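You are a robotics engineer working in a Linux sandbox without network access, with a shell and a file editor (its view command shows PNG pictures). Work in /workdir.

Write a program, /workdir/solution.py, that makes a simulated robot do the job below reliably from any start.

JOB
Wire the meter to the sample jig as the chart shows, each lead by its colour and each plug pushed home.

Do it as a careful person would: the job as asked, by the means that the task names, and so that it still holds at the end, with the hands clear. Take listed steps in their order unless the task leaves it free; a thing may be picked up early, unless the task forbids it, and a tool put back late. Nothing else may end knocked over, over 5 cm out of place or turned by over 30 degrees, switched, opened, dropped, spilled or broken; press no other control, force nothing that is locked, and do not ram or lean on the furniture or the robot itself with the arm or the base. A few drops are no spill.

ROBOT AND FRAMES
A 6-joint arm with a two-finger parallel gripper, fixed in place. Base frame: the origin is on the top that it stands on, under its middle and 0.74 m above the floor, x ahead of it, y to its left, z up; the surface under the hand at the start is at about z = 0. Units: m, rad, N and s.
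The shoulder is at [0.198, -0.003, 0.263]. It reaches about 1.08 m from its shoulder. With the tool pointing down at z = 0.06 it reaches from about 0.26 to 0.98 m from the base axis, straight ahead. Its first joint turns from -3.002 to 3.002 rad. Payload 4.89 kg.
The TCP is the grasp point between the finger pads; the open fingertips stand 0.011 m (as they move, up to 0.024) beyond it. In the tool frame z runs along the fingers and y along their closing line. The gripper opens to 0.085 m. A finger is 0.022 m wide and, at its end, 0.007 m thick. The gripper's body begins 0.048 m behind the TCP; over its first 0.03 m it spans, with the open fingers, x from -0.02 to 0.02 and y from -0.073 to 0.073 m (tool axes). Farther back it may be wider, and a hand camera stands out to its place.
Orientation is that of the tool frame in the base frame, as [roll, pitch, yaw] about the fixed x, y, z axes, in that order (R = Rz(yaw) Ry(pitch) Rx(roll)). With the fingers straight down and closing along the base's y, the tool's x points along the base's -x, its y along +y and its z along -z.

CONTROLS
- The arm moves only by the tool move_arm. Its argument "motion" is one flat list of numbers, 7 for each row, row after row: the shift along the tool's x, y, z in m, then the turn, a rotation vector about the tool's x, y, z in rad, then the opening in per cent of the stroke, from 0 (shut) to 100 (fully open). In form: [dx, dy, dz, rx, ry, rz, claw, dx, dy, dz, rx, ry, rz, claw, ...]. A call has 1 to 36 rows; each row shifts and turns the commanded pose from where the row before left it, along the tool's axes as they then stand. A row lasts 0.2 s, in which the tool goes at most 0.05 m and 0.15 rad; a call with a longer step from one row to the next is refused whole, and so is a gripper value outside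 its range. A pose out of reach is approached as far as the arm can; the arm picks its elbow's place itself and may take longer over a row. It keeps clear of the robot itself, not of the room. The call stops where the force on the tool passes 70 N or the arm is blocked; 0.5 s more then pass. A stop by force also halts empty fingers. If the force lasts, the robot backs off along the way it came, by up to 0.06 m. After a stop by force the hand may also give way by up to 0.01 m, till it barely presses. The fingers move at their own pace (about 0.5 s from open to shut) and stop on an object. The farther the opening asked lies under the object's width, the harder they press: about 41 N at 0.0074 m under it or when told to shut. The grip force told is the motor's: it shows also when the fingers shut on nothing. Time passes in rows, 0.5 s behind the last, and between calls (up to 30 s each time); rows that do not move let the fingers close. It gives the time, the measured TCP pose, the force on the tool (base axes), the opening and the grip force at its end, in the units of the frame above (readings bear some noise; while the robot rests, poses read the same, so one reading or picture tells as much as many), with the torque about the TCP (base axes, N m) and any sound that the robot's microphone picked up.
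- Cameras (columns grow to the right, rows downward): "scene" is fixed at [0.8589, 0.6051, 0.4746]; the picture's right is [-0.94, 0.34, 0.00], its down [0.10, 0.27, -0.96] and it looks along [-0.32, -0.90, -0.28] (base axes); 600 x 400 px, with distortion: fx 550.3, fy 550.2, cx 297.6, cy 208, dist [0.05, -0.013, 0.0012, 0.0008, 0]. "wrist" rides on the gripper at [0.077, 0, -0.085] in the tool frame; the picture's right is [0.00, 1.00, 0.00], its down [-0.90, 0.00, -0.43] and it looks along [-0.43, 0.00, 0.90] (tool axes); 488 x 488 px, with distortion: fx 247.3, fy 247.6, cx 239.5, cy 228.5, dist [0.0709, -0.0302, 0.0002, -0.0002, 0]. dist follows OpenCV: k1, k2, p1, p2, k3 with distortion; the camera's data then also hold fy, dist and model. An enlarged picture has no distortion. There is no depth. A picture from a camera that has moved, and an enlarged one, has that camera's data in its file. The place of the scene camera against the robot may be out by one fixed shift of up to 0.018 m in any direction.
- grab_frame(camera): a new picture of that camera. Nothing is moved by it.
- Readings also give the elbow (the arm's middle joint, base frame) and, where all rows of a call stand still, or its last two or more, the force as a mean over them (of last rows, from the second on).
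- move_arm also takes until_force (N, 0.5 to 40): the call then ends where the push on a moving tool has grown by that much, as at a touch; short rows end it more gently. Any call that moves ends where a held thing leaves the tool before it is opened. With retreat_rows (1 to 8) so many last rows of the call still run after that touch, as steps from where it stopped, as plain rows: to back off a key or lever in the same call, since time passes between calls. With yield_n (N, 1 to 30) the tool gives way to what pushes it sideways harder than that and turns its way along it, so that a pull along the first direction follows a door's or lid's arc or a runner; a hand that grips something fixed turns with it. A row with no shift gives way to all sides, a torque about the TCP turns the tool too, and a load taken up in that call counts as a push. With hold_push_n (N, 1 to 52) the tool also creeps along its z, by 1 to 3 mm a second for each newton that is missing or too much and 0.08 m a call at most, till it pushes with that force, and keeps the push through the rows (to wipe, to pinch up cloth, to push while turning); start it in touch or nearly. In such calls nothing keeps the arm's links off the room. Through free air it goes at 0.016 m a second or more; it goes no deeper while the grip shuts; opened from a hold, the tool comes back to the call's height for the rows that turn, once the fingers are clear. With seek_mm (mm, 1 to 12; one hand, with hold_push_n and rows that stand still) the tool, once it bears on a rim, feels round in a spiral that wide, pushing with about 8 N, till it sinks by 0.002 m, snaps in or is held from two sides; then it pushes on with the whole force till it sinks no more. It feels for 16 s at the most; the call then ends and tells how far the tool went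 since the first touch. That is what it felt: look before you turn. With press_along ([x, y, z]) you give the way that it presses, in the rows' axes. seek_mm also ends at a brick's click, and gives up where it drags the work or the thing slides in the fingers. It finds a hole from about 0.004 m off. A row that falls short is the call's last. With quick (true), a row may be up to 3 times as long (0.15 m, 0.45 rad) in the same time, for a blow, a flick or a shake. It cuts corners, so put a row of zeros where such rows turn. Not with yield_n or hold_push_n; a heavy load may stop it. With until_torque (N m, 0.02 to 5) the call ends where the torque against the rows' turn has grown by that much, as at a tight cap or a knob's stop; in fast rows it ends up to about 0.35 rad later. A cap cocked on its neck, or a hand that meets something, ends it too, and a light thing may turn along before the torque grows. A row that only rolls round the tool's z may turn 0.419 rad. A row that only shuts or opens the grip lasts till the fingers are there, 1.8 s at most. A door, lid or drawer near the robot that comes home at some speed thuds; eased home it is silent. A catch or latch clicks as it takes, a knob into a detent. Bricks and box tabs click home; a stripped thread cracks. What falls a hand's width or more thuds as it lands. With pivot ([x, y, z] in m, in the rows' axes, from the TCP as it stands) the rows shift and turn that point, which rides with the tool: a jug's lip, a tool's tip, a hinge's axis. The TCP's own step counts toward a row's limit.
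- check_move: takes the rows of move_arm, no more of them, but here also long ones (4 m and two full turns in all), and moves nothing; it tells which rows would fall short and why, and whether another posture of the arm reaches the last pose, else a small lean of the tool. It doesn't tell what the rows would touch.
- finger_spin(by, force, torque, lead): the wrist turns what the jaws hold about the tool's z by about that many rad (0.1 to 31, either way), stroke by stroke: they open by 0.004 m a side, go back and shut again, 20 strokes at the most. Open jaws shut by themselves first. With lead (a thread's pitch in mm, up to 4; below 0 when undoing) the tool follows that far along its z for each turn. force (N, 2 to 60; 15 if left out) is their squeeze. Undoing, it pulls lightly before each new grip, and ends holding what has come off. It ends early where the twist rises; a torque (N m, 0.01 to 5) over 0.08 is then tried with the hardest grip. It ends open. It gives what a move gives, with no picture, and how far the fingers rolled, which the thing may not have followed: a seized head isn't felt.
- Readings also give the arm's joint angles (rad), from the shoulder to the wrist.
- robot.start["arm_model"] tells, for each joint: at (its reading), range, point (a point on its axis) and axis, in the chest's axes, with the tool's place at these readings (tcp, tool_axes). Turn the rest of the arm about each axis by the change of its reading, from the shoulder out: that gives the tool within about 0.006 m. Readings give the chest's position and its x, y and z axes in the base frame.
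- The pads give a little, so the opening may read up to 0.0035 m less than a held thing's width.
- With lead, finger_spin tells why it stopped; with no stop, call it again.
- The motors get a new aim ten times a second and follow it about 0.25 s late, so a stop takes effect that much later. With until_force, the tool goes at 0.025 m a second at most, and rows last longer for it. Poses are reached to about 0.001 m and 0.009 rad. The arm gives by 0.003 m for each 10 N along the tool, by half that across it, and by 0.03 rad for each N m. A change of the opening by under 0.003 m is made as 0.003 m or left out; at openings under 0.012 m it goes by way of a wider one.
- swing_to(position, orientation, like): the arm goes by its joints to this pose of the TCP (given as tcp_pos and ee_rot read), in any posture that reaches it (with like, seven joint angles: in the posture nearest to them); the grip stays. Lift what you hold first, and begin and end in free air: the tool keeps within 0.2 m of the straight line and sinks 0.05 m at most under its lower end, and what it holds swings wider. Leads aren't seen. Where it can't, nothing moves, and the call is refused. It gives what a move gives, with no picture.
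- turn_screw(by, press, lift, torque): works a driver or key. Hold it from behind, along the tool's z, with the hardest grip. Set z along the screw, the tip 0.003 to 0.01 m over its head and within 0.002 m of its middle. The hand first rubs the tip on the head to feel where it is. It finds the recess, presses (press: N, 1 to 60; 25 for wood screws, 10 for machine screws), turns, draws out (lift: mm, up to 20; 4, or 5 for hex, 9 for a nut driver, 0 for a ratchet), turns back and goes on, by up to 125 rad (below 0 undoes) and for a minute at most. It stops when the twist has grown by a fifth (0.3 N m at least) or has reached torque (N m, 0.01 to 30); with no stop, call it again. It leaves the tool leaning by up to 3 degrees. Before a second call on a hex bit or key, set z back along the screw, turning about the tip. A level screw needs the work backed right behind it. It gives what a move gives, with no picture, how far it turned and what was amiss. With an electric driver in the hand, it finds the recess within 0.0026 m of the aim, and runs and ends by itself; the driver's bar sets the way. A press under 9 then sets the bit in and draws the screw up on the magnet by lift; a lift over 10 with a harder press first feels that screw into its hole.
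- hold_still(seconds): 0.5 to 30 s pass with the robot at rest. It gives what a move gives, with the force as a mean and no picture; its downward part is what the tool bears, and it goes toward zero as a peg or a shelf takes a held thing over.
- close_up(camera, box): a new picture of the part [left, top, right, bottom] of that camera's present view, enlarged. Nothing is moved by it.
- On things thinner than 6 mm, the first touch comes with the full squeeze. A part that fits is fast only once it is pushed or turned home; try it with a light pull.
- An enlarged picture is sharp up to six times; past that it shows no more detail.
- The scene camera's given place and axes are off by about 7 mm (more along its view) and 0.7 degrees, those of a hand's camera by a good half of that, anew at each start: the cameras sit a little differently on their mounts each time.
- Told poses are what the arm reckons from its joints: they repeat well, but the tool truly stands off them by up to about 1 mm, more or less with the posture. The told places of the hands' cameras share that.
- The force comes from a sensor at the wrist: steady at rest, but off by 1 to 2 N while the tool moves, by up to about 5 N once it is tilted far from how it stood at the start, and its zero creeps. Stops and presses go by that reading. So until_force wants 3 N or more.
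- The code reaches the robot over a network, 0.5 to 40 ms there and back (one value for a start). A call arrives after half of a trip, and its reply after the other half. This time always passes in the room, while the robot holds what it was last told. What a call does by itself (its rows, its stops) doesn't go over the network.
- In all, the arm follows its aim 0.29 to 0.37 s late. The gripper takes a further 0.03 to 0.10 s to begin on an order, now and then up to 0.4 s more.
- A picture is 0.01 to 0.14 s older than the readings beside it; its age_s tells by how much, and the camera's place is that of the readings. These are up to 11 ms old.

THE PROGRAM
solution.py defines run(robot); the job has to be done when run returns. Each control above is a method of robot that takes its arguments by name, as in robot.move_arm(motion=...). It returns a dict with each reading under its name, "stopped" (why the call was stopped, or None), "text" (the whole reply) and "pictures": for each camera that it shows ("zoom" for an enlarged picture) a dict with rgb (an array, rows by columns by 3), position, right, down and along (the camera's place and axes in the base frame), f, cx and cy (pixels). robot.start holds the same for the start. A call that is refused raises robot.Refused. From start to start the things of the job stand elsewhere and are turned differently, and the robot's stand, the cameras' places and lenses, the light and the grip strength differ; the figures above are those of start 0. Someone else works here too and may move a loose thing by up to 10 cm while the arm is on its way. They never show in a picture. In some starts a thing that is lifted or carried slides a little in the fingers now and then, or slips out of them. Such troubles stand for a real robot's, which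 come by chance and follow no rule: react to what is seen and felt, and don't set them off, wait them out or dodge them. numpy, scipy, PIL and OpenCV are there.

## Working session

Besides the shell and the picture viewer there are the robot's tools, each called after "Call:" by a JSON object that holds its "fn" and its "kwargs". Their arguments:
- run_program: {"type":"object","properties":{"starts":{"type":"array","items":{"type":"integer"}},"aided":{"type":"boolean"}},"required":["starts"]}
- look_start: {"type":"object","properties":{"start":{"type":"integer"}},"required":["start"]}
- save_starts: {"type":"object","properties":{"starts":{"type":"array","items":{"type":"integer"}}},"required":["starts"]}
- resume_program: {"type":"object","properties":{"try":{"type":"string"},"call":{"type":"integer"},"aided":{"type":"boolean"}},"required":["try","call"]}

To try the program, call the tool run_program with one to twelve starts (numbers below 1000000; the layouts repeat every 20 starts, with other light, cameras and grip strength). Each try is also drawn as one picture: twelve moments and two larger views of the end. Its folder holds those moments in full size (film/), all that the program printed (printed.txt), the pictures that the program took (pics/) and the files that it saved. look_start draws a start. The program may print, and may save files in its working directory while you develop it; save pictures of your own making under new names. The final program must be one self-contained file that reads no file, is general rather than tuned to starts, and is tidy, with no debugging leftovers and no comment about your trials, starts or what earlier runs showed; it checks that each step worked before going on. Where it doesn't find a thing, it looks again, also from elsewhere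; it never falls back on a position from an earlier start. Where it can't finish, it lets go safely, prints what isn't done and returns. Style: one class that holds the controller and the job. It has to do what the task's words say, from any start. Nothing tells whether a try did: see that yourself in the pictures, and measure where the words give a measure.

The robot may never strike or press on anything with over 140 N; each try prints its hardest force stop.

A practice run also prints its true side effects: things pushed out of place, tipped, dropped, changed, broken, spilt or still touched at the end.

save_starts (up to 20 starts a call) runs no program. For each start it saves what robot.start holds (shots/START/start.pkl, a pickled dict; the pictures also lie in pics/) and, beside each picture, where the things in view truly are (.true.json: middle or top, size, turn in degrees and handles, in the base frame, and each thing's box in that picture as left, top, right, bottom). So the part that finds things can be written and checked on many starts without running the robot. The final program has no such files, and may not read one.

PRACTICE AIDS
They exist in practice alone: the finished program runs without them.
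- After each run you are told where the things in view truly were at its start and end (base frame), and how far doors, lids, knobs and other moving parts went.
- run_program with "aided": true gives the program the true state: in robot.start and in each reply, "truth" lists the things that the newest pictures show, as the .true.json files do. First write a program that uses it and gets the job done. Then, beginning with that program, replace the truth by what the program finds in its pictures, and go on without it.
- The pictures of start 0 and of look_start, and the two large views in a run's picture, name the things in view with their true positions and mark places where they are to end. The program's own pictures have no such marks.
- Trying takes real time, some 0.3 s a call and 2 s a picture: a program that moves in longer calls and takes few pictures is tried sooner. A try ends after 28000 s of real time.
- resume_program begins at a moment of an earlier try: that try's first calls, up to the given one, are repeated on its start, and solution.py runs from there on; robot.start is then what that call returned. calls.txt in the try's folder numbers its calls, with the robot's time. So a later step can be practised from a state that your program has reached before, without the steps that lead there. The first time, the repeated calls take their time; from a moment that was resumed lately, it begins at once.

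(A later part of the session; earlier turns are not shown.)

View /workdir/o.png

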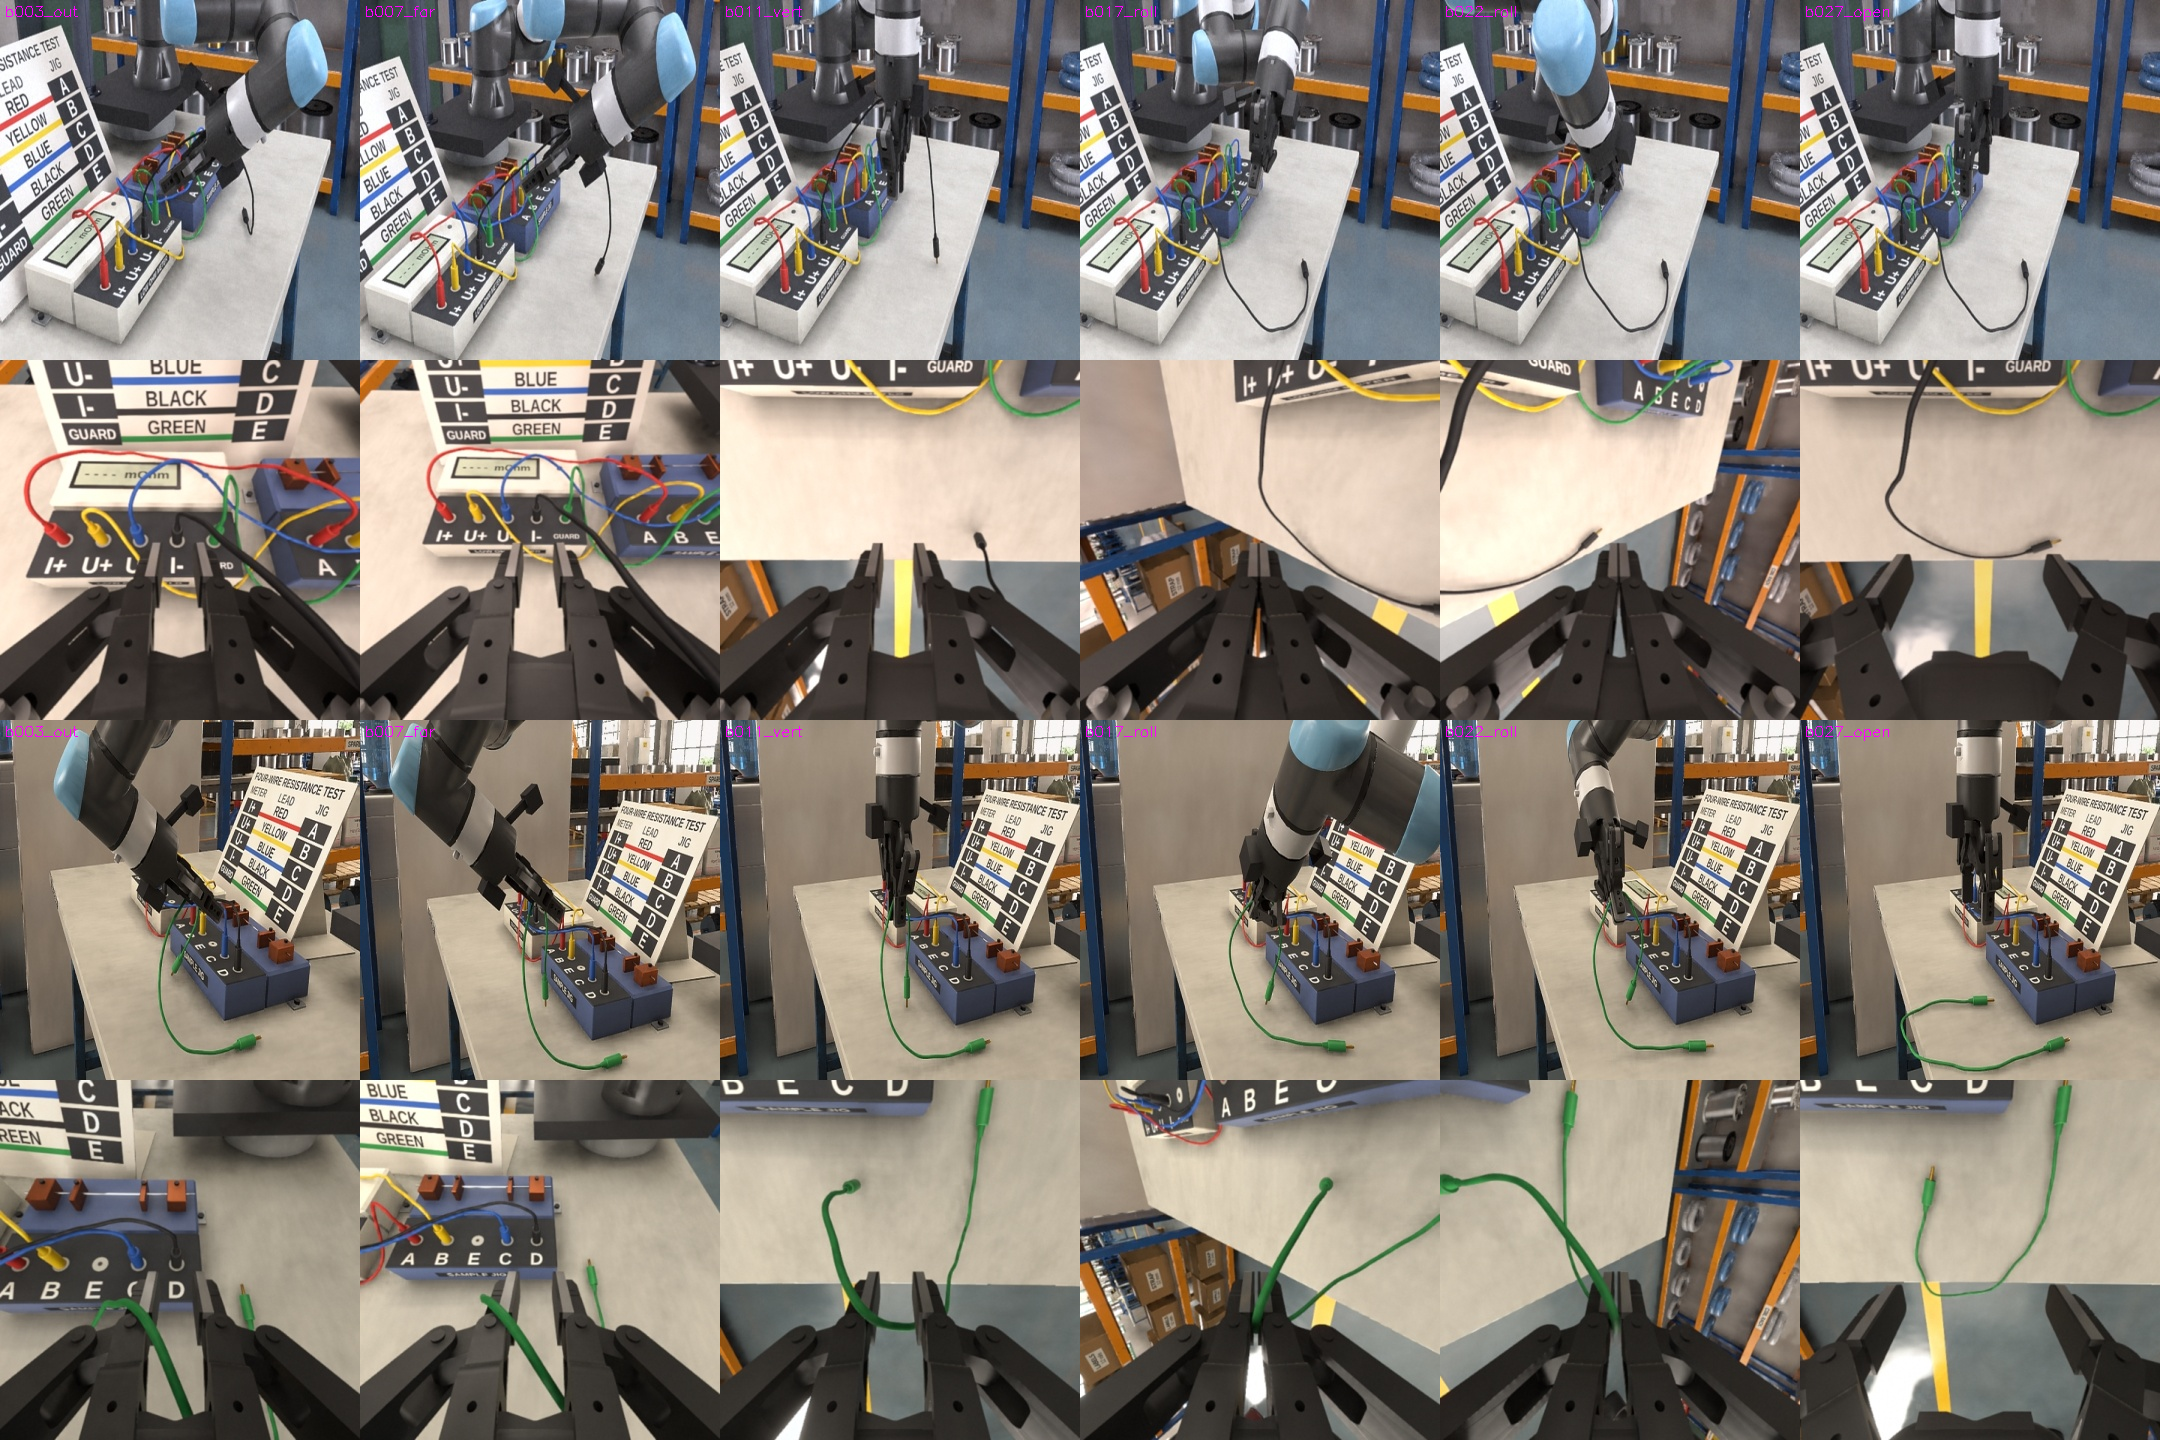

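```bash
cd /workdir && wc -l src/*.py dev/debug.py && cat src/g_job.py
```

```text
  164 src/a_head.py
   33 src/b_hand.py
  141 src/b_plug.py
   72 src/b_table.py
   95 src/c_arm.py
  196 src/d_move.py
  248 src/e_find.py
  211 src/f_grip.py
  316 src/g_job.py
   90 dev/debug.py
 1566 total

    # ------------------------------------------------------------------ plugging in

    def sight_held(self, held):
        """The pose of the plug in the fingers, corrected by a picture if that shows it clearly."""
        picture = self.close_look(self.aim[0] + self.aim[1] @ (held.face - held.axis * BODY_LENGTH / 2), 0.03)
        place, axes = self.hand()
        face, axis = place + axes @ held.face, axes @ held.axis
        normal = np.cross(axis, axes[:, 1])
        spread = np.zeros((5, 6))
        spread[:3, :3] = 0.001 * axes[:, 1], 0.002 * axis, 0.004 * normal
        spread[3:, 3:] = 0.12 * axes[:, 1], 0.04 * normal
        face, axis, match = fit_plug([picture], held.colour, face, axis, spread, pin=False, sides=False)
        return Plug(held.colour, (face - place) @ axes, axis @ axes) if match > 0.45 else held

    def expect_plug(self, held):
        if not self.holds_plug():
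            raise Trouble(f"the {held.colour} plug slipped out")

    def upright_pose(self, held, socket):
        """Tool axes that hold the plug upright with room to push it into a socket."""
        tilt = np.arctan2(-held.axis[0], held.axis[2])
        if held.face[0] * held.axis[0] + held.face[2] * held.axis[2] < 0 or not 0.7 < tilt < 1.25:
            return None
        for turn in (0, 0.15, -0.15, 0.3, -0.3, 0.45, -0.45, 0.6, -0.6, 0.8, -0.8):
            axes = attitude(heading(-self.bench[1]) + turn, tilt)
            home = self.sockets[socket] - axes @ held.face
            back = -level(heading(axes[:, 2]))
            places = home + np.array([0.002 * UP, 0.04 * UP + 0.04 * back])
            if self.workable(places, [axes] * 2, 0.001, 0.02).all():
                return axes
        return None

    def plug_in(self, plug, grip, socket):
        """Takes a plug from the bench and pushes it home."""
        self.take(grip, plug)
        if not self.holds_plug():
            raise Trouble(f"the {plug.colour} plug wasn't caught")
        held = self.in_hand(plug)
        self.glide(self.aim[0] + 0.05 * grip.up, step=0.015)
        along = self.on_bench(self.sockets[socket])[0]
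        for attempt in range(4):
            self.travel(self.spot(along, 0.15, 0.13), attitude(heading(-self.bench[1]), 0.3))
            self.rest()
            self.expect_plug(held)
            held = self.sight_held(held)
            axes = self.upright_pose(held, socket)
            if axes is None:
                break
            depth = self.enter(held, socket, axes, attempt)
            if depth < LEAST_DEPTH:
                self.back_off(0.04)
            elif self.press_home(socket, depth):
                self.seated.add(socket)
                return self.withdraw()
            else:
                held = self.pull_out(held.colour, socket)
        side = 1 if socket >= 5 else -1
        guess = Plug(plug.colour, self.spot(along, 0.15), side * self.bench[0])
        self.lay_down(held, self.free_place(guess))
        raise Trouble(f"the {plug.colour} plug didn't go in")

    def pin_tip(self, held):
        place, axes = self.hand()
        return place + axes @ (held.face + PIN_LENGTH * held.axis)

    def move_pin(self, held, point, step=0.008, **options):
        """Moves the tip of the held plug's pin straight to a point."""
        return self.glide(point - self.sag - self.aim[1] @ (held.face + PIN_LENGTH * held.axis),
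                          step=step, **options)

    def inspect_socket(self, socket):
        """A socket's middle as seen between the fingers, and the way to push a cord off it, if any."""
        middle = self.sockets[socket]
        picture = self.snapshot(middle + 0.04 * np.vstack([self.bench[:2], -self.bench[:2]]))
        seen = fit_ring(picture, middle)
        if seen is not None and norm(seen - middle) < 0.003:
            middle = seen
        spokes = level(np.arange(60) * np.pi / 30)
        marks = np.linspace(0.005, 0.0077 if seen is None else 0.0083, 5)[:, None, None] * spokes
        paleness = (read_pixels(picture["rgb"], project(picture, middle + marks)) / self.white).min(axis=2)
        place, axes = self.hand()
        eye, targets = (picture["position"] - place) @ axes, (middle + marks - place) @ axes
        between = eye[1] + (targets[..., 1] - eye[1]) * (FINGER_END - eye[2]) / (targets[..., 2] - eye[2])
        blot = marks[(paleness < 0.55 * np.percentile(paleness, 85)) & (np.abs(between) < 0.0045)]
        if len(blot) < 6:
            return middle, None
        way = np.r_[np.linalg.eigh(np.cov(blot[:, :2].T))[1][:, 0], 0]
        return middle, way * np.sign(dot(way, blot.mean(axis=0) - 0.004 * self.bench[1]))

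    def sweep(self, held, middle, way, reach):
        """Pushes cords off a socket with the held plug's pin, which ends low over the panel."""
        along, front, _ = self.bench @ way * reach
        end = middle + np.clip(along, -0.022, 0.022) * self.bench[0] + front * self.bench[1]
        start = middle - 0.015 * way
        self.move_pin(held, np.r_[start[:2], self.pin_tip(held)[2]])
        self.move_pin(held, start + 0.01 * UP)
        self.move_pin(held, start - 0.003 * UP, step=0.001, until_force=3)
        height = np.clip(self.pin_tip(held)[2] - middle[2], -0.002, 0.003) + 0.0013
        self.move_pin(held, start + height * UP)
        self.move_pin(held, end + height * UP, step=0.004, until_force=4)
        self.move_pin(held, middle + (height + 0.003) * UP)

    def enter(self, held, socket, axes, attempt):
        """Clears a socket of cords and sets the held plug's pin into it; tells how deep it went."""
        self.travel(self.sockets[socket] + LOOK_HEIGHT * UP - axes @ (held.face + PIN_LENGTH * held.axis), axes)
        self.rest()
        self.expect_plug(held)
        if held.colour != "black":
            held = self.sight_held(held)
        middle, way = self.inspect_socket(socket)
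        if attempt and (way is None or attempt > 1):
            way = self.bench[1] * (-1) ** attempt
        if way is not None:
            self.sweep(held, middle, way, 0.04 if attempt else 0.03)
        self.heard = ""
        self.move_pin(held, np.r_[middle[:2], self.pin_tip(held)[2]])
        self.move_pin(held, middle + 0.005 * UP)
        self.move_pin(held, middle - 0.02 * UP, step=0.0015, until_force=10)
        self.expect_plug(held)
        print("enter", round((middle[2] - self.pin_tip(held)[2]) * 1000, 1), np.round(1000 * (middle - self.sockets[socket]), 1), "snap" in self.heard)
        return middle[2] - self.pin_tip(held)[2]

    def finger_corner(self):
        place, axes = self.hand()
        return place + axes @ [-FINGER_HALF_WIDTH, 0, FINGER_END]

    def move_corner(self, point, step=0.008, **options):
        """Moves the slanted fingers' lower corner straight to a point."""
        return self.glide(point - self.sag - self.aim[1] @ [-FINGER_HALF_WIDTH, 0, FINGER_END],
                          step=step, **options)

    def bear_down(self, force, rows):
        """Pushes straight down with a steady force."""
        axes = self.aim[1]
        self.follow([self.aim[0]] * rows, [axes] * rows, hold_push_n=force,
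                    press_along=[float(x) for x in -UP @ axes])
        self.aim = self.measured()[0], axes

    def press_home(self, socket, depth):
        """Presses on the shoulder of a plug that stands in its socket; tells whether it is home."""
        shoulder = self.sockets[socket] + SHOULDER_HEIGHT * UP
        self.set_opening(0.019)
        corner, ahead = self.finger_corner(), level(heading(self.aim[1][:, 2]))
        corner += ahead * dot(shoulder - corner, ahead)
        self.move_corner(np.r_[corner[:2], shoulder[2] + PIN_LENGTH - depth + 0.004])
        self.set_opening(0.0092)
        self.bear_down(5, 3)
        print("touch", self.reading["gripper_width"], round((self.finger_corner()[2] - shoulder[2]) * 1000, 1), self.reading["wrist_force"])
        self.set_opening(0.0)
        for force in (32, 50):
            self.bear_down(force, 6)
            loaded = self.finger_corner()[2] - shoulder[2], self.reading["wrist_force"][2]
            self.bear_down(3, 6)
            standing = self.finger_corner()[2] - shoulder[2]
            print("press", force, self.reading["gripper_width"], round(loaded[0] * 1000, 1), loaded[1], round(standing * 1000, 1), self.reading["wrist_force"], "snap" in self.heard)
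            if "snap" in self.heard and standing < 0.0014:
                return True
        return False

    def back_off(self, rise):
        """Raises the hand, then draws it out along its fingers from under any cord."""
        self.glide(self.aim[0] + rise * UP, step=0.006)
        self.glide(self.aim[0] - 0.07 * self.aim[1][:, 2], step=0.014)

    def withdraw(self):
        """Lets go of a plug that stands in its socket."""
        self.glide(self.aim[0] + 0.002 * UP)
        self.set_opening(0.021)
        self.back_off(0.0)

    def pull_out(self, colour, socket):
        """Draws a plug that won't go home out of its socket again; gives its pose in the fingers."""
        top = self.finger_corner()
        self.move_corner(top + 0.002 * UP)
        self.set_opening(0.019)
        face = np.r_[self.sockets[socket][:2], top[2] - BODY_LENGTH]
        self.move_corner(top - (BODY_LENGTH - GRIP_DEPTH) * UP, step=0.004)
        self.set_opening(0.0)
        held = self.in_hand(Plug(colour, face, -UP))
        for rise in (0.006, 0.004, 0.004, 0.006):
            self.glide(self.aim[0] + rise * UP, step=0.002)
            print("pull", self.reading["gripper_width"], self.reading["wrist_force"], self.finger_corner()[2] - top[2])
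            if not self.holds_plug():
                self.seated.add(socket)
                self.withdraw()
                raise Trouble(f"the {colour} plug is stuck short of home")
        self.back_off(0.02)
        return held

    # ------------------------------------------------------------------ the job

    def next_plug(self):
        """The plug to deal with now and its socket; None if no loose plug is in sight."""
        options = []
        for colour, plugs in self.plugs.items():
            sockets = sorted(self.open_sockets(colour), key=lambda k: self.on_bench(self.sockets[k])[0])
            if not plugs:
                continue
            if len(plugs) < len(sockets):
                sockets = [min(sockets, key=lambda k: norm(self.sockets[k] - plugs[0].face))]
            lead_cost = 4 * self.covered(colour) + 2 * self.setbacks[colour] ** 2
            lead_cost += 10 * (len(self.open_sockets(colour)) - len(plugs))
            lead_cost -= 30 * (len(self.open_sockets(colour)) == 1)
            grips = [self.plugging_grip(plug, self.clutter(colour, plug)) for plug in plugs]
            lead_cost += sum(grip.cost if grip else 3 for grip in grips)
            for k, (plug, socket) in enumerate(zip(plugs, sockets)):
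                cost, ready = lead_cost + (1 if grips[k] is None else 0), True
                if len(plugs) == 2:
                    other = plugs[1 - k].face - self.sockets[socket]
                    drawn = self.on_bench(self.sockets[socket] + other * min(1, LEAD_SPAN / norm(other)))
                    cornered = abs(drawn[0]) < 0.33 and drawn[1] < CASE_FRONT + 0.045
                    cost += 10 * max(norm(other) - LEAD_SPAN, 0) + 5 * cornered
                    ready = not cornered
                plug, socket = (plug, socket) if ready else (plugs[1 - k], None)
                options.append((cost + 2 * self.tries(plug), plug, socket))
        return min(options, key=lambda option: option[0])[1:] if options else None

    def deal_with(self, plug, socket):
        """Plugs a plug in if it lies well for that and has a socket, else brings it into the clear."""
        seen = self.measure(plug)
        if seen is None:
            self.tried.append((self.measure, plug))
            raise Trouble(f"the {plug.colour} plug wasn't seen from near")
        clutter = self.clutter(seen.colour, seen)
        ways = {} if socket is None else {self.plugging_grip: partial(self.plug_in, socket=socket)}
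        ways.update({self.shifting_grip: self.shift_plug, self.endwise_grip: self.shift_plug,
                     self.cord_grip: self.pull_cord})
        for find_grip in sorted(ways, key=partial(self.tries, seen)):
            grip = find_grip(seen, clutter)
            if grip:
                self.tried.append((find_grip, seen))
                return ways[find_grip](seen, grip)
        self.tried.append((self.deal_with, seen))
        raise Trouble(f"the {plug.colour} plug can't be got at")

    def draw_out(self, colour):
        """Pulls at the free end of a lead whose plug doesn't show anywhere."""
        anchor = np.mean([self.sockets[k] for k in self.wanted[colour] if k in self.seated] or [self.origin], axis=0)
        cord = self.cells[(self.maps[colour] > 0.8) & (self.cell_places[..., 1] > -0.04)
                          & (self.cell_places[..., 1] < self.table_edge) & (norm(self.cells - anchor) < 0.5)]
        end = Plug(colour, cord[norm(cord - anchor).argmax()], self.bench[0]) if len(cord) else None
        grip = end and self.cord_grip(end, self.clutter(colour))
        if not grip:
            raise Trouble(f"a {colour} plug wasn't found")
        self.pull_cord(end, grip)

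    def lost_lead(self, choice):
        """The colour of a lead whose missing plug has to be found before going on, if any."""
        lost = [colour for colour in self.wanted if self.open_sockets(colour) and not self.plugs[colour]]
        if choice:
            lost = [colour for colour in lost if len(self.open_sockets(colour)) == 1 and self.setbacks[colour] < 3]
        return min(lost, key=self.setbacks.get, default=None)

    def advance(self):
        """Looks over the bench and takes the job one step on."""
        for view in ((), ((-0.42, -0.15, 0.15, 0.42), 0.14, 0.5), ((-0.2, 0.2), 0.03, 0.0), ()):
            self.survey(*view)
            choice = self.next_plug()
            lost = self.lost_lead(choice)
            if not lost:
                break
        try:
            if lost:
                self.draw_out(lost)
            else:
                self.deal_with(*choice)
        except (Trouble, self.robot.Refused) as trouble:
            print(f"Setback: {trouble}.")
            self.setbacks[lost or choice[0].colour] += 1
            self.recover()

    def recover(self):
        """Frees the hand after a step that failed, setting down what it still holds."""
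        self.aim = self.measured()
        if self.opening == 0 and self.reading["gripper_width"] > 0.002:
            height = self.aim[0][2] - FINGER_END - self.ground(self.aim[0])
            self.glide(self.aim[0] - max(height, 0) * UP, step=0.005, until_force=4)
        self.let_go()

    def check_wiring(self):
        """Looks at both panels; tells whether every plug still stands in its socket."""
        for first in (0, 5):
            pictures = []
            for lean in (1.0, 0.3):
                if self.view_from(self.sockets[first + 2], 0.3, UP + lean * self.bench[1], heading(-self.bench[1])):
                    pictures.append(self.close_look(self.sockets[first + 2] + 0.02 * UP, 0.12))
                    self.note_empty_sockets(pictures[-1])
            for colour, sockets in self.wanted.items():
                socket = sockets[first > 0]
                spread = np.diag([0.0005, 0.0005, 0.003, 0.01, 0.01, 0.01])
                face, _, match = fit_plug(pictures, colour, self.sockets[socket] + 0.002 * UP, -UP, spread, pin=False)
                print("final", colour, socket, np.round((face - self.sockets[socket]) * 1000, 1), round(match, 2))
        return len(self.seated) == len(self.sockets)

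    def wire(self):
        """Does the job, or as much of it as can be done, and leaves the hand clear."""
        try:
            self.find_instruments()
            self.calibrate()
            self.study_bench()
            self.read_chart()
            for _ in range(MOST_STEPS):
                if len(self.seated) == len(self.sockets) and self.check_wiring():
                    break
                self.advance()
            self.view_from(self.spot(0, 0.15), 0.45, UP, heading(-self.bench[1]))
        except (Trouble, self.robot.Refused) as trouble:
            print(f"Stopped: {trouble}.")
            self.recover()
        undone = [colour for colour in COLOURS if colour not in self.wanted or self.open_sockets(colour)]
        print(f"Not fully wired: {', '.join(undone)}." if undone else "All five leads are wired as the chart shows.")


def run(robot):
    Wiring(robot).wire()
```

```bash
cd /workdir && cat src/f_grip.py
```

```text
    # ------------------------------------------------------------------ choosing a grip

    def clutter(self, colour, leave_out=None):
        """Distances on the map from the other leads' cords, and from loose plugs."""
        cords = np.any([self.maps[other] > 0.5 for other in COLOURS if other != colour], axis=0)
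        plugs = np.zeros(cords.shape, np.uint8)
        for plug in sum(self.plugs.values(), []):
            ends = [tuple(self.map_pixels(plug.face + reach * plug.axis).round().astype(int).tolist())
                    for reach in (PIN_LENGTH, 0, -0.005, 0.004 - BODY_LENGTH)]
            if leave_out is None or plug.colour != colour or norm(plug.face - leave_out.face) > 0.02:
                cv2.line(plugs, *ends[:2], 1, 4)
                cv2.line(plugs, *ends[2:], 1, 13)
        if leave_out is not None:
            ends = [self.map_pixels(leave_out.face + reach * leave_out.axis).round().astype(int).tolist()
                    for reach in (PIN_LENGTH, 0)]
            cords = cv2.line(cords.astype(np.uint8), *ends, 0, 8) > 0
        return [(0.001 * cv2.distanceTransform((~mask).astype(np.uint8), cv2.DIST_L2, 3))
                for mask in (cords, plugs > 0)]

    def best_grip(self, points, ways, radius, clutter, tilts, turns, costs=0.0, over_cords=False):
        """The best way to take a round thing at one of these points, where it runs along ways.

        The fingers reach down to the ground, or with over_cords just to the top of a cord on it.
        """
        points, ways = np.atleast_2d(points), np.atleast_2d(ways)
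        which, tilt, turn, roll = (grid.ravel() for grid in np.meshgrid(
            np.arange(len(points)), tilts, turns, [0, -0.09, 0.09, -0.18, 0.18]))
        point, ahead = points[which], level(heading(ways)[which] + turn)
        axes = turned(attitude(heading(-ahead), -tilt).transpose(0, 2, 1),
                      ahead[:, None], roll[:, None]).transpose(0, 2, 1)
        up = turned(UP, ahead, roll)
        skew = np.abs(np.tan(turn))
        opening = (2 * radius + 0.0065) * np.hypot(1, skew) + 0.016 * skew
        floor = np.maximum(self.ground(point) + (0.0045 if over_cords else 0.0007), point[:, 2] - 0.006)
        depth = point[:, 2] - floor - (opening / 2 + FINGER_THICKNESS) * np.abs(np.sin(roll))
        corner = np.stack([FINGER_HALF_WIDTH * np.sign(tilt), 0 * tilt, FINGER_END + 0 * tilt], 1)
        place = point - depth[:, None] * up - (axes @ corner[..., None])[..., 0]

        def room(distances, lengths):
            shares, lengths = (grid.ravel() for grid in np.meshgrid([-1, -0.7, -0.4, 0.4, 0.7, 1], lengths))
            across = np.cross(UP, ahead) * (opening[:, None] / 2 + FINGER_THICKNESS)
            marks = point[:, None] + shares[:, None] * across[:, None] + lengths[:, None] * ahead[:, None]
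            return read_pixels(distances, self.map_pixels(marks)).min(axis=1)

        upright = tilt == 0
        cord_room = np.where(upright, room(clutter[0], np.linspace(-0.011, 0.011, 7)),
                             room(clutter[0], np.linspace(-0.004, 0.009, 5)))
        plug_room = room(clutter[1], np.linspace(-0.011, 0.016, 8))
        cost = ((costs + np.zeros(len(points)))[which] + np.abs(tilt - tilts[0]) + 2 * skew + 3 * np.abs(roll)
                + 100 * np.maximum(0.004 - plug_room, 0) + 100 * np.maximum(0.004 - cord_room, 0))
        good = (plug_room > 0) & (over_cords | (cord_room > 0.0009))
        good &= depth > min(0.2 * radius, radius - 0.0018)
        for k in np.array_split(np.flatnonzero(good)[np.argsort(cost[good])], good.sum() // 60 + 1):
            for width in np.unique(opening[k].round(3)):
                same = k[opening[k].round(3) == width]
                good[same] = (self.workable(place[same], axes[same], 0.002, width)
                              & self.workable(place[same] + 0.05 * up[same], axes[same], 0.002, width))
            for best in k[good[k]]:
                return Grip(cost[best], place[best], axes[best], opening[best], up[best])
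        return None

    def plugging_grip(self, plug, clutter):
        """A slanted grip from behind, with which a plug can be pushed in."""
        return self.best_grip(plug.face - GRIP_DEPTH * plug.axis, plug.axis, BODY_RADIUS, clutter,
                              [0.61, 0.52], [0, -0.12, 0.12, -0.24, 0.24, -0.36, 0.36])

    def shifting_grip(self, plug, clutter):
        """A light grip from above, good enough to lay a plug elsewhere."""
        middle = plug.face - plug.axis * BODY_LENGTH / 2
        turns = np.add.outer([0, np.pi], [0, -0.25, 0.25, -0.5, 0.5]).ravel()
        grips = [self.best_grip(middle, plug.axis, BODY_RADIUS, clutter, [0], turns, cost, over)
                 for cost, over in ((0.0, False), (0.3, True))]
        return min((grip for grip in grips if grip), key=lambda grip: grip.cost, default=None)

    def endwise_grip(self, plug, clutter):
        """A grip on both ends of a plug's body, over its pin and its sleeve, for one that lies close by a wall."""
        middle = plug.face - plug.axis * BODY_LENGTH / 2
        aside = unit(np.cross(UP, plug.axis))
        opening = BODY_LENGTH + 0.007
        for offset in sorted(np.arange(-0.008, 0.0081, 0.001), key=abs):
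            place = middle + offset * aside + (FINGER_END + 0.001) * UP
            marks = plane_grid(place, aside, plug.axis, (-0.011, 0.012), (-0.026, 0.027), 0.002)
            if read_pixels(clutter[1], self.map_pixels(marks)).min() > 0:
                for way in sorted((aside, -aside), key=lambda way: -dot(way, self.bench[1])):
                    axes = attitude(heading(way), 0.0)
                    if self.workable([place, place + 0.05 * UP], [axes] * 2, 0.0015, opening).all():
                        return Grip(1.0, place, axes, opening, UP)
        return None

    def cord_grip(self, plug, clutter):
        """A grip on a plug's cord, as near to the plug as there is room for the fingers."""
        share = self.maps[plug.colour]
        smooth = cv2.GaussianBlur(share, (0, 0), 2.5)
        down, right = np.gradient(smooth)
        slant = 0.5 * np.arctan2(*(cv2.GaussianBlur(term, (0, 0), 4) for term in (
            2 * down * right, right * right - down * down)))
        ridge = ndimage.gaussian_laplace(share, 2.5)
        distance = norm(self.cells - plug.face)
        good = (share > 0.6) & (smooth < 0.85) & (ridge < 0.9 * ndimage.minimum_filter(ridge, 5))
        good &= (distance > 0.055) & (distance < 0.4) & (ridge < -0.02)
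        good &= (self.cell_places[..., 1] < self.table_edge - 0.01) & (self.cell_places[..., 1] > -0.04)
        points = (self.cells[good] - CORD_RADIUS * UP)[::4]
        if not len(points):
            return None
        ways = level(heading(self.bench[1]) - slant[good][::4])
        turns = np.add.outer([0, np.pi], [0, -0.4, 0.4]).ravel()
        return self.best_grip(points, ways, CORD_RADIUS + 0.0005, clutter, [0], turns, 8 * distance[good][::4])

    # ------------------------------------------------------------------ taking and laying down

    def take(self, grip, plug=None):
        """Shuts the fingers on what the grip is meant for; gives its width."""
        self.opening = grip.opening
        self.travel(grip.place + 0.04 * grip.up, grip.axes)
        self.rest()
        if plug and not self.shows(plug):
            raise Trouble(f"the {plug.colour} plug is no longer where it was")
        self.glide(grip.place - self.sag + 0.018 * grip.up, grip.axes, step=0.01)
        if self.glide(grip.place - self.sag, grip.axes, step=0.002, until_force=6):
            self.glide(self.aim[0] + 0.0005 * grip.up)
        self.set_opening(0.0)
        return self.reading["gripper_width"]

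    def shows(self, plug):
        """Whether a new picture has the plug's colour where its body should be."""
        picture = self.close_look(plug.face - plug.axis * BODY_LENGTH / 2, 0.03)
        inside = outline(plug.face, plug.axis, picture["position"], -0.002)
        return read_share(picture, picture["shares"][plug.colour], inside).mean() > 0.5

    def holds_plug(self, width=2 * BODY_RADIUS):
        return abs(self.reading["gripper_width"] - width) < 0.0018

    def let_go(self):
        """Opens the fingers and draws them back."""
        self.set_opening(min(max(self.reading["gripper_width"] + 0.009, 0.016), STROKE))
        self.glide(self.aim[0] - 0.06 * self.aim[1][:, 2], step=0.015)

    def in_hand(self, plug):
        """A plug's pose in tool axes once the fingers have shut on it and lined it up."""
        place, axes = self.hand()
        if self.holds_plug(BODY_LENGTH):
            return Plug(plug.colour, (plug.face - place) @ axes, plug.axis @ axes)
        held = (plug.face - GRIP_DEPTH * plug.axis - place) @ axes * [1, 0, 1]
        axis = unit(plug.axis @ axes * [1, 0, 1])
        return Plug(plug.colour, held + GRIP_DEPTH * axis, axis)

    def free_place(self, plug):
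        """A clear place on the bench near a plug where it can be taken for plugging in."""
        here = self.on_bench(plug.face)
        along, front, turn = (grid.ravel() for grid in np.meshgrid(
            np.clip(here[0], -0.3, 0.3) + np.arange(-0.12, 0.12, 0.008),
            np.arange(CASE_FRONT + 0.07, self.table_edge - 0.035, 0.005), [0, -0.3, 0.3]))
        outward = self.bench[0] * np.sign(dot(plug.axis, self.bench[0]) + 1e-9)
        faces, axes = self.spot(along, front, BODY_RADIUS), level(heading(outward) + turn)
        marks = faces[:, None] - np.linspace(-0.012, 0.04, 9)[:, None] * axes[:, None]
        room = read_pixels(np.minimum(*self.clutter(plug.colour, plug)), self.map_pixels(marks))
        room[:, :3] += 0.012
        shift = faces - plug.face
        cost = (norm(shift) + 0.5 * np.maximum(-shift @ plug.axis, 0) + 0.05 * np.abs(turn)
                + 15 * np.maximum(0.027 - room.min(axis=1), 0)
                + np.maximum(front - self.table_edge + 0.06, 0))
        for socket in self.seated.intersection(self.wanted[plug.colour]):
            cost += 10 * np.maximum(norm(faces - self.sockets[socket]) - LEAD_SPAN, 0)
        hands = attitude(heading(-axes), -0.61)
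        for best in np.argsort(cost)[:400:4]:
            if self.workable(faces[best] + 0.02 * UP, hands[best], 0.008)[0]:
                return Plug(plug.colour, faces[best], axes[best])
        raise Trouble(f"there is no free place for the {plug.colour} plug")

    def lay_down(self, held, goal):
        """Lays the plug in the fingers on the bench, as near to a pose as the arm can."""
        tilt = np.arctan2(-held.axis[0], held.axis[2]) - np.pi / 2
        options = [attitude(heading(-goal.axis), np.clip(tilt, -0.7, 0.7))] if held.axis[0] < -0.5 else []
        options.append(attitude(heading(goal.axis) + heading(held.axis), 0.0))
        for axes in options:
            place = goal.face - axes @ held.face
            if self.workable(place + 0.02 * UP, axes, 0.0)[0]:
                self.travel(place + 0.04 * UP, axes)
                break
        else:
            place = np.r_[self.aim[0][:2], self.ground(self.aim[0]) + FINGER_END]
        self.glide(place + 0.002 * UP, step=0.004, until_force=5)
        self.let_go()

    def shift_plug(self, plug, grip):
        """Lays an awkwardly placed plug in the clear."""
        goal = self.free_place(plug)
        self.take(grip, plug)
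        if not self.holds_plug() and not self.holds_plug(BODY_LENGTH):
            raise Trouble(f"the {plug.colour} plug wasn't caught")
        held = self.in_hand(plug)
        self.glide(self.aim[0] + 0.035 * grip.up, step=0.01)
        self.lay_down(held, goal)

    def pull_cord(self, plug, grip):
        """Draws a plug that the fingers can't get at into the open by its cord."""
        if not 0.001 < self.take(grip) < 0.0065:
            raise Trouble(f"the {plug.colour} cord wasn't caught")
        start = self.on_bench(self.aim[0])
        toward = self.on_bench(plug.face) - start
        length = norm(toward[:2])
        middle = (CASE_FRONT + self.table_edge) / 2
        height = max(0.8 * length, 0.07 if self.ground(plug.face) > 0.02 else 0.03)
        top = self.spot(np.clip(start[0], -0.3, 0.3), middle, FINGER_END + height)
        self.glide(self.aim[0] + 0.02 * grip.up, step=0.01)
        self.glide(self.raised((self.aim[0], self.aim[1]), self.aim[0][2] + 0.04 * (self.aim[0][2] < 0.06))[0])
        if not self.glide(top, step=0.005, until_force=7):
            away = -np.sign(toward[0]) * 0.35 * length * self.bench[0]
            self.glide(top + away - (height - 0.004) * UP, step=0.005, until_force=7)
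        self.let_go()
```

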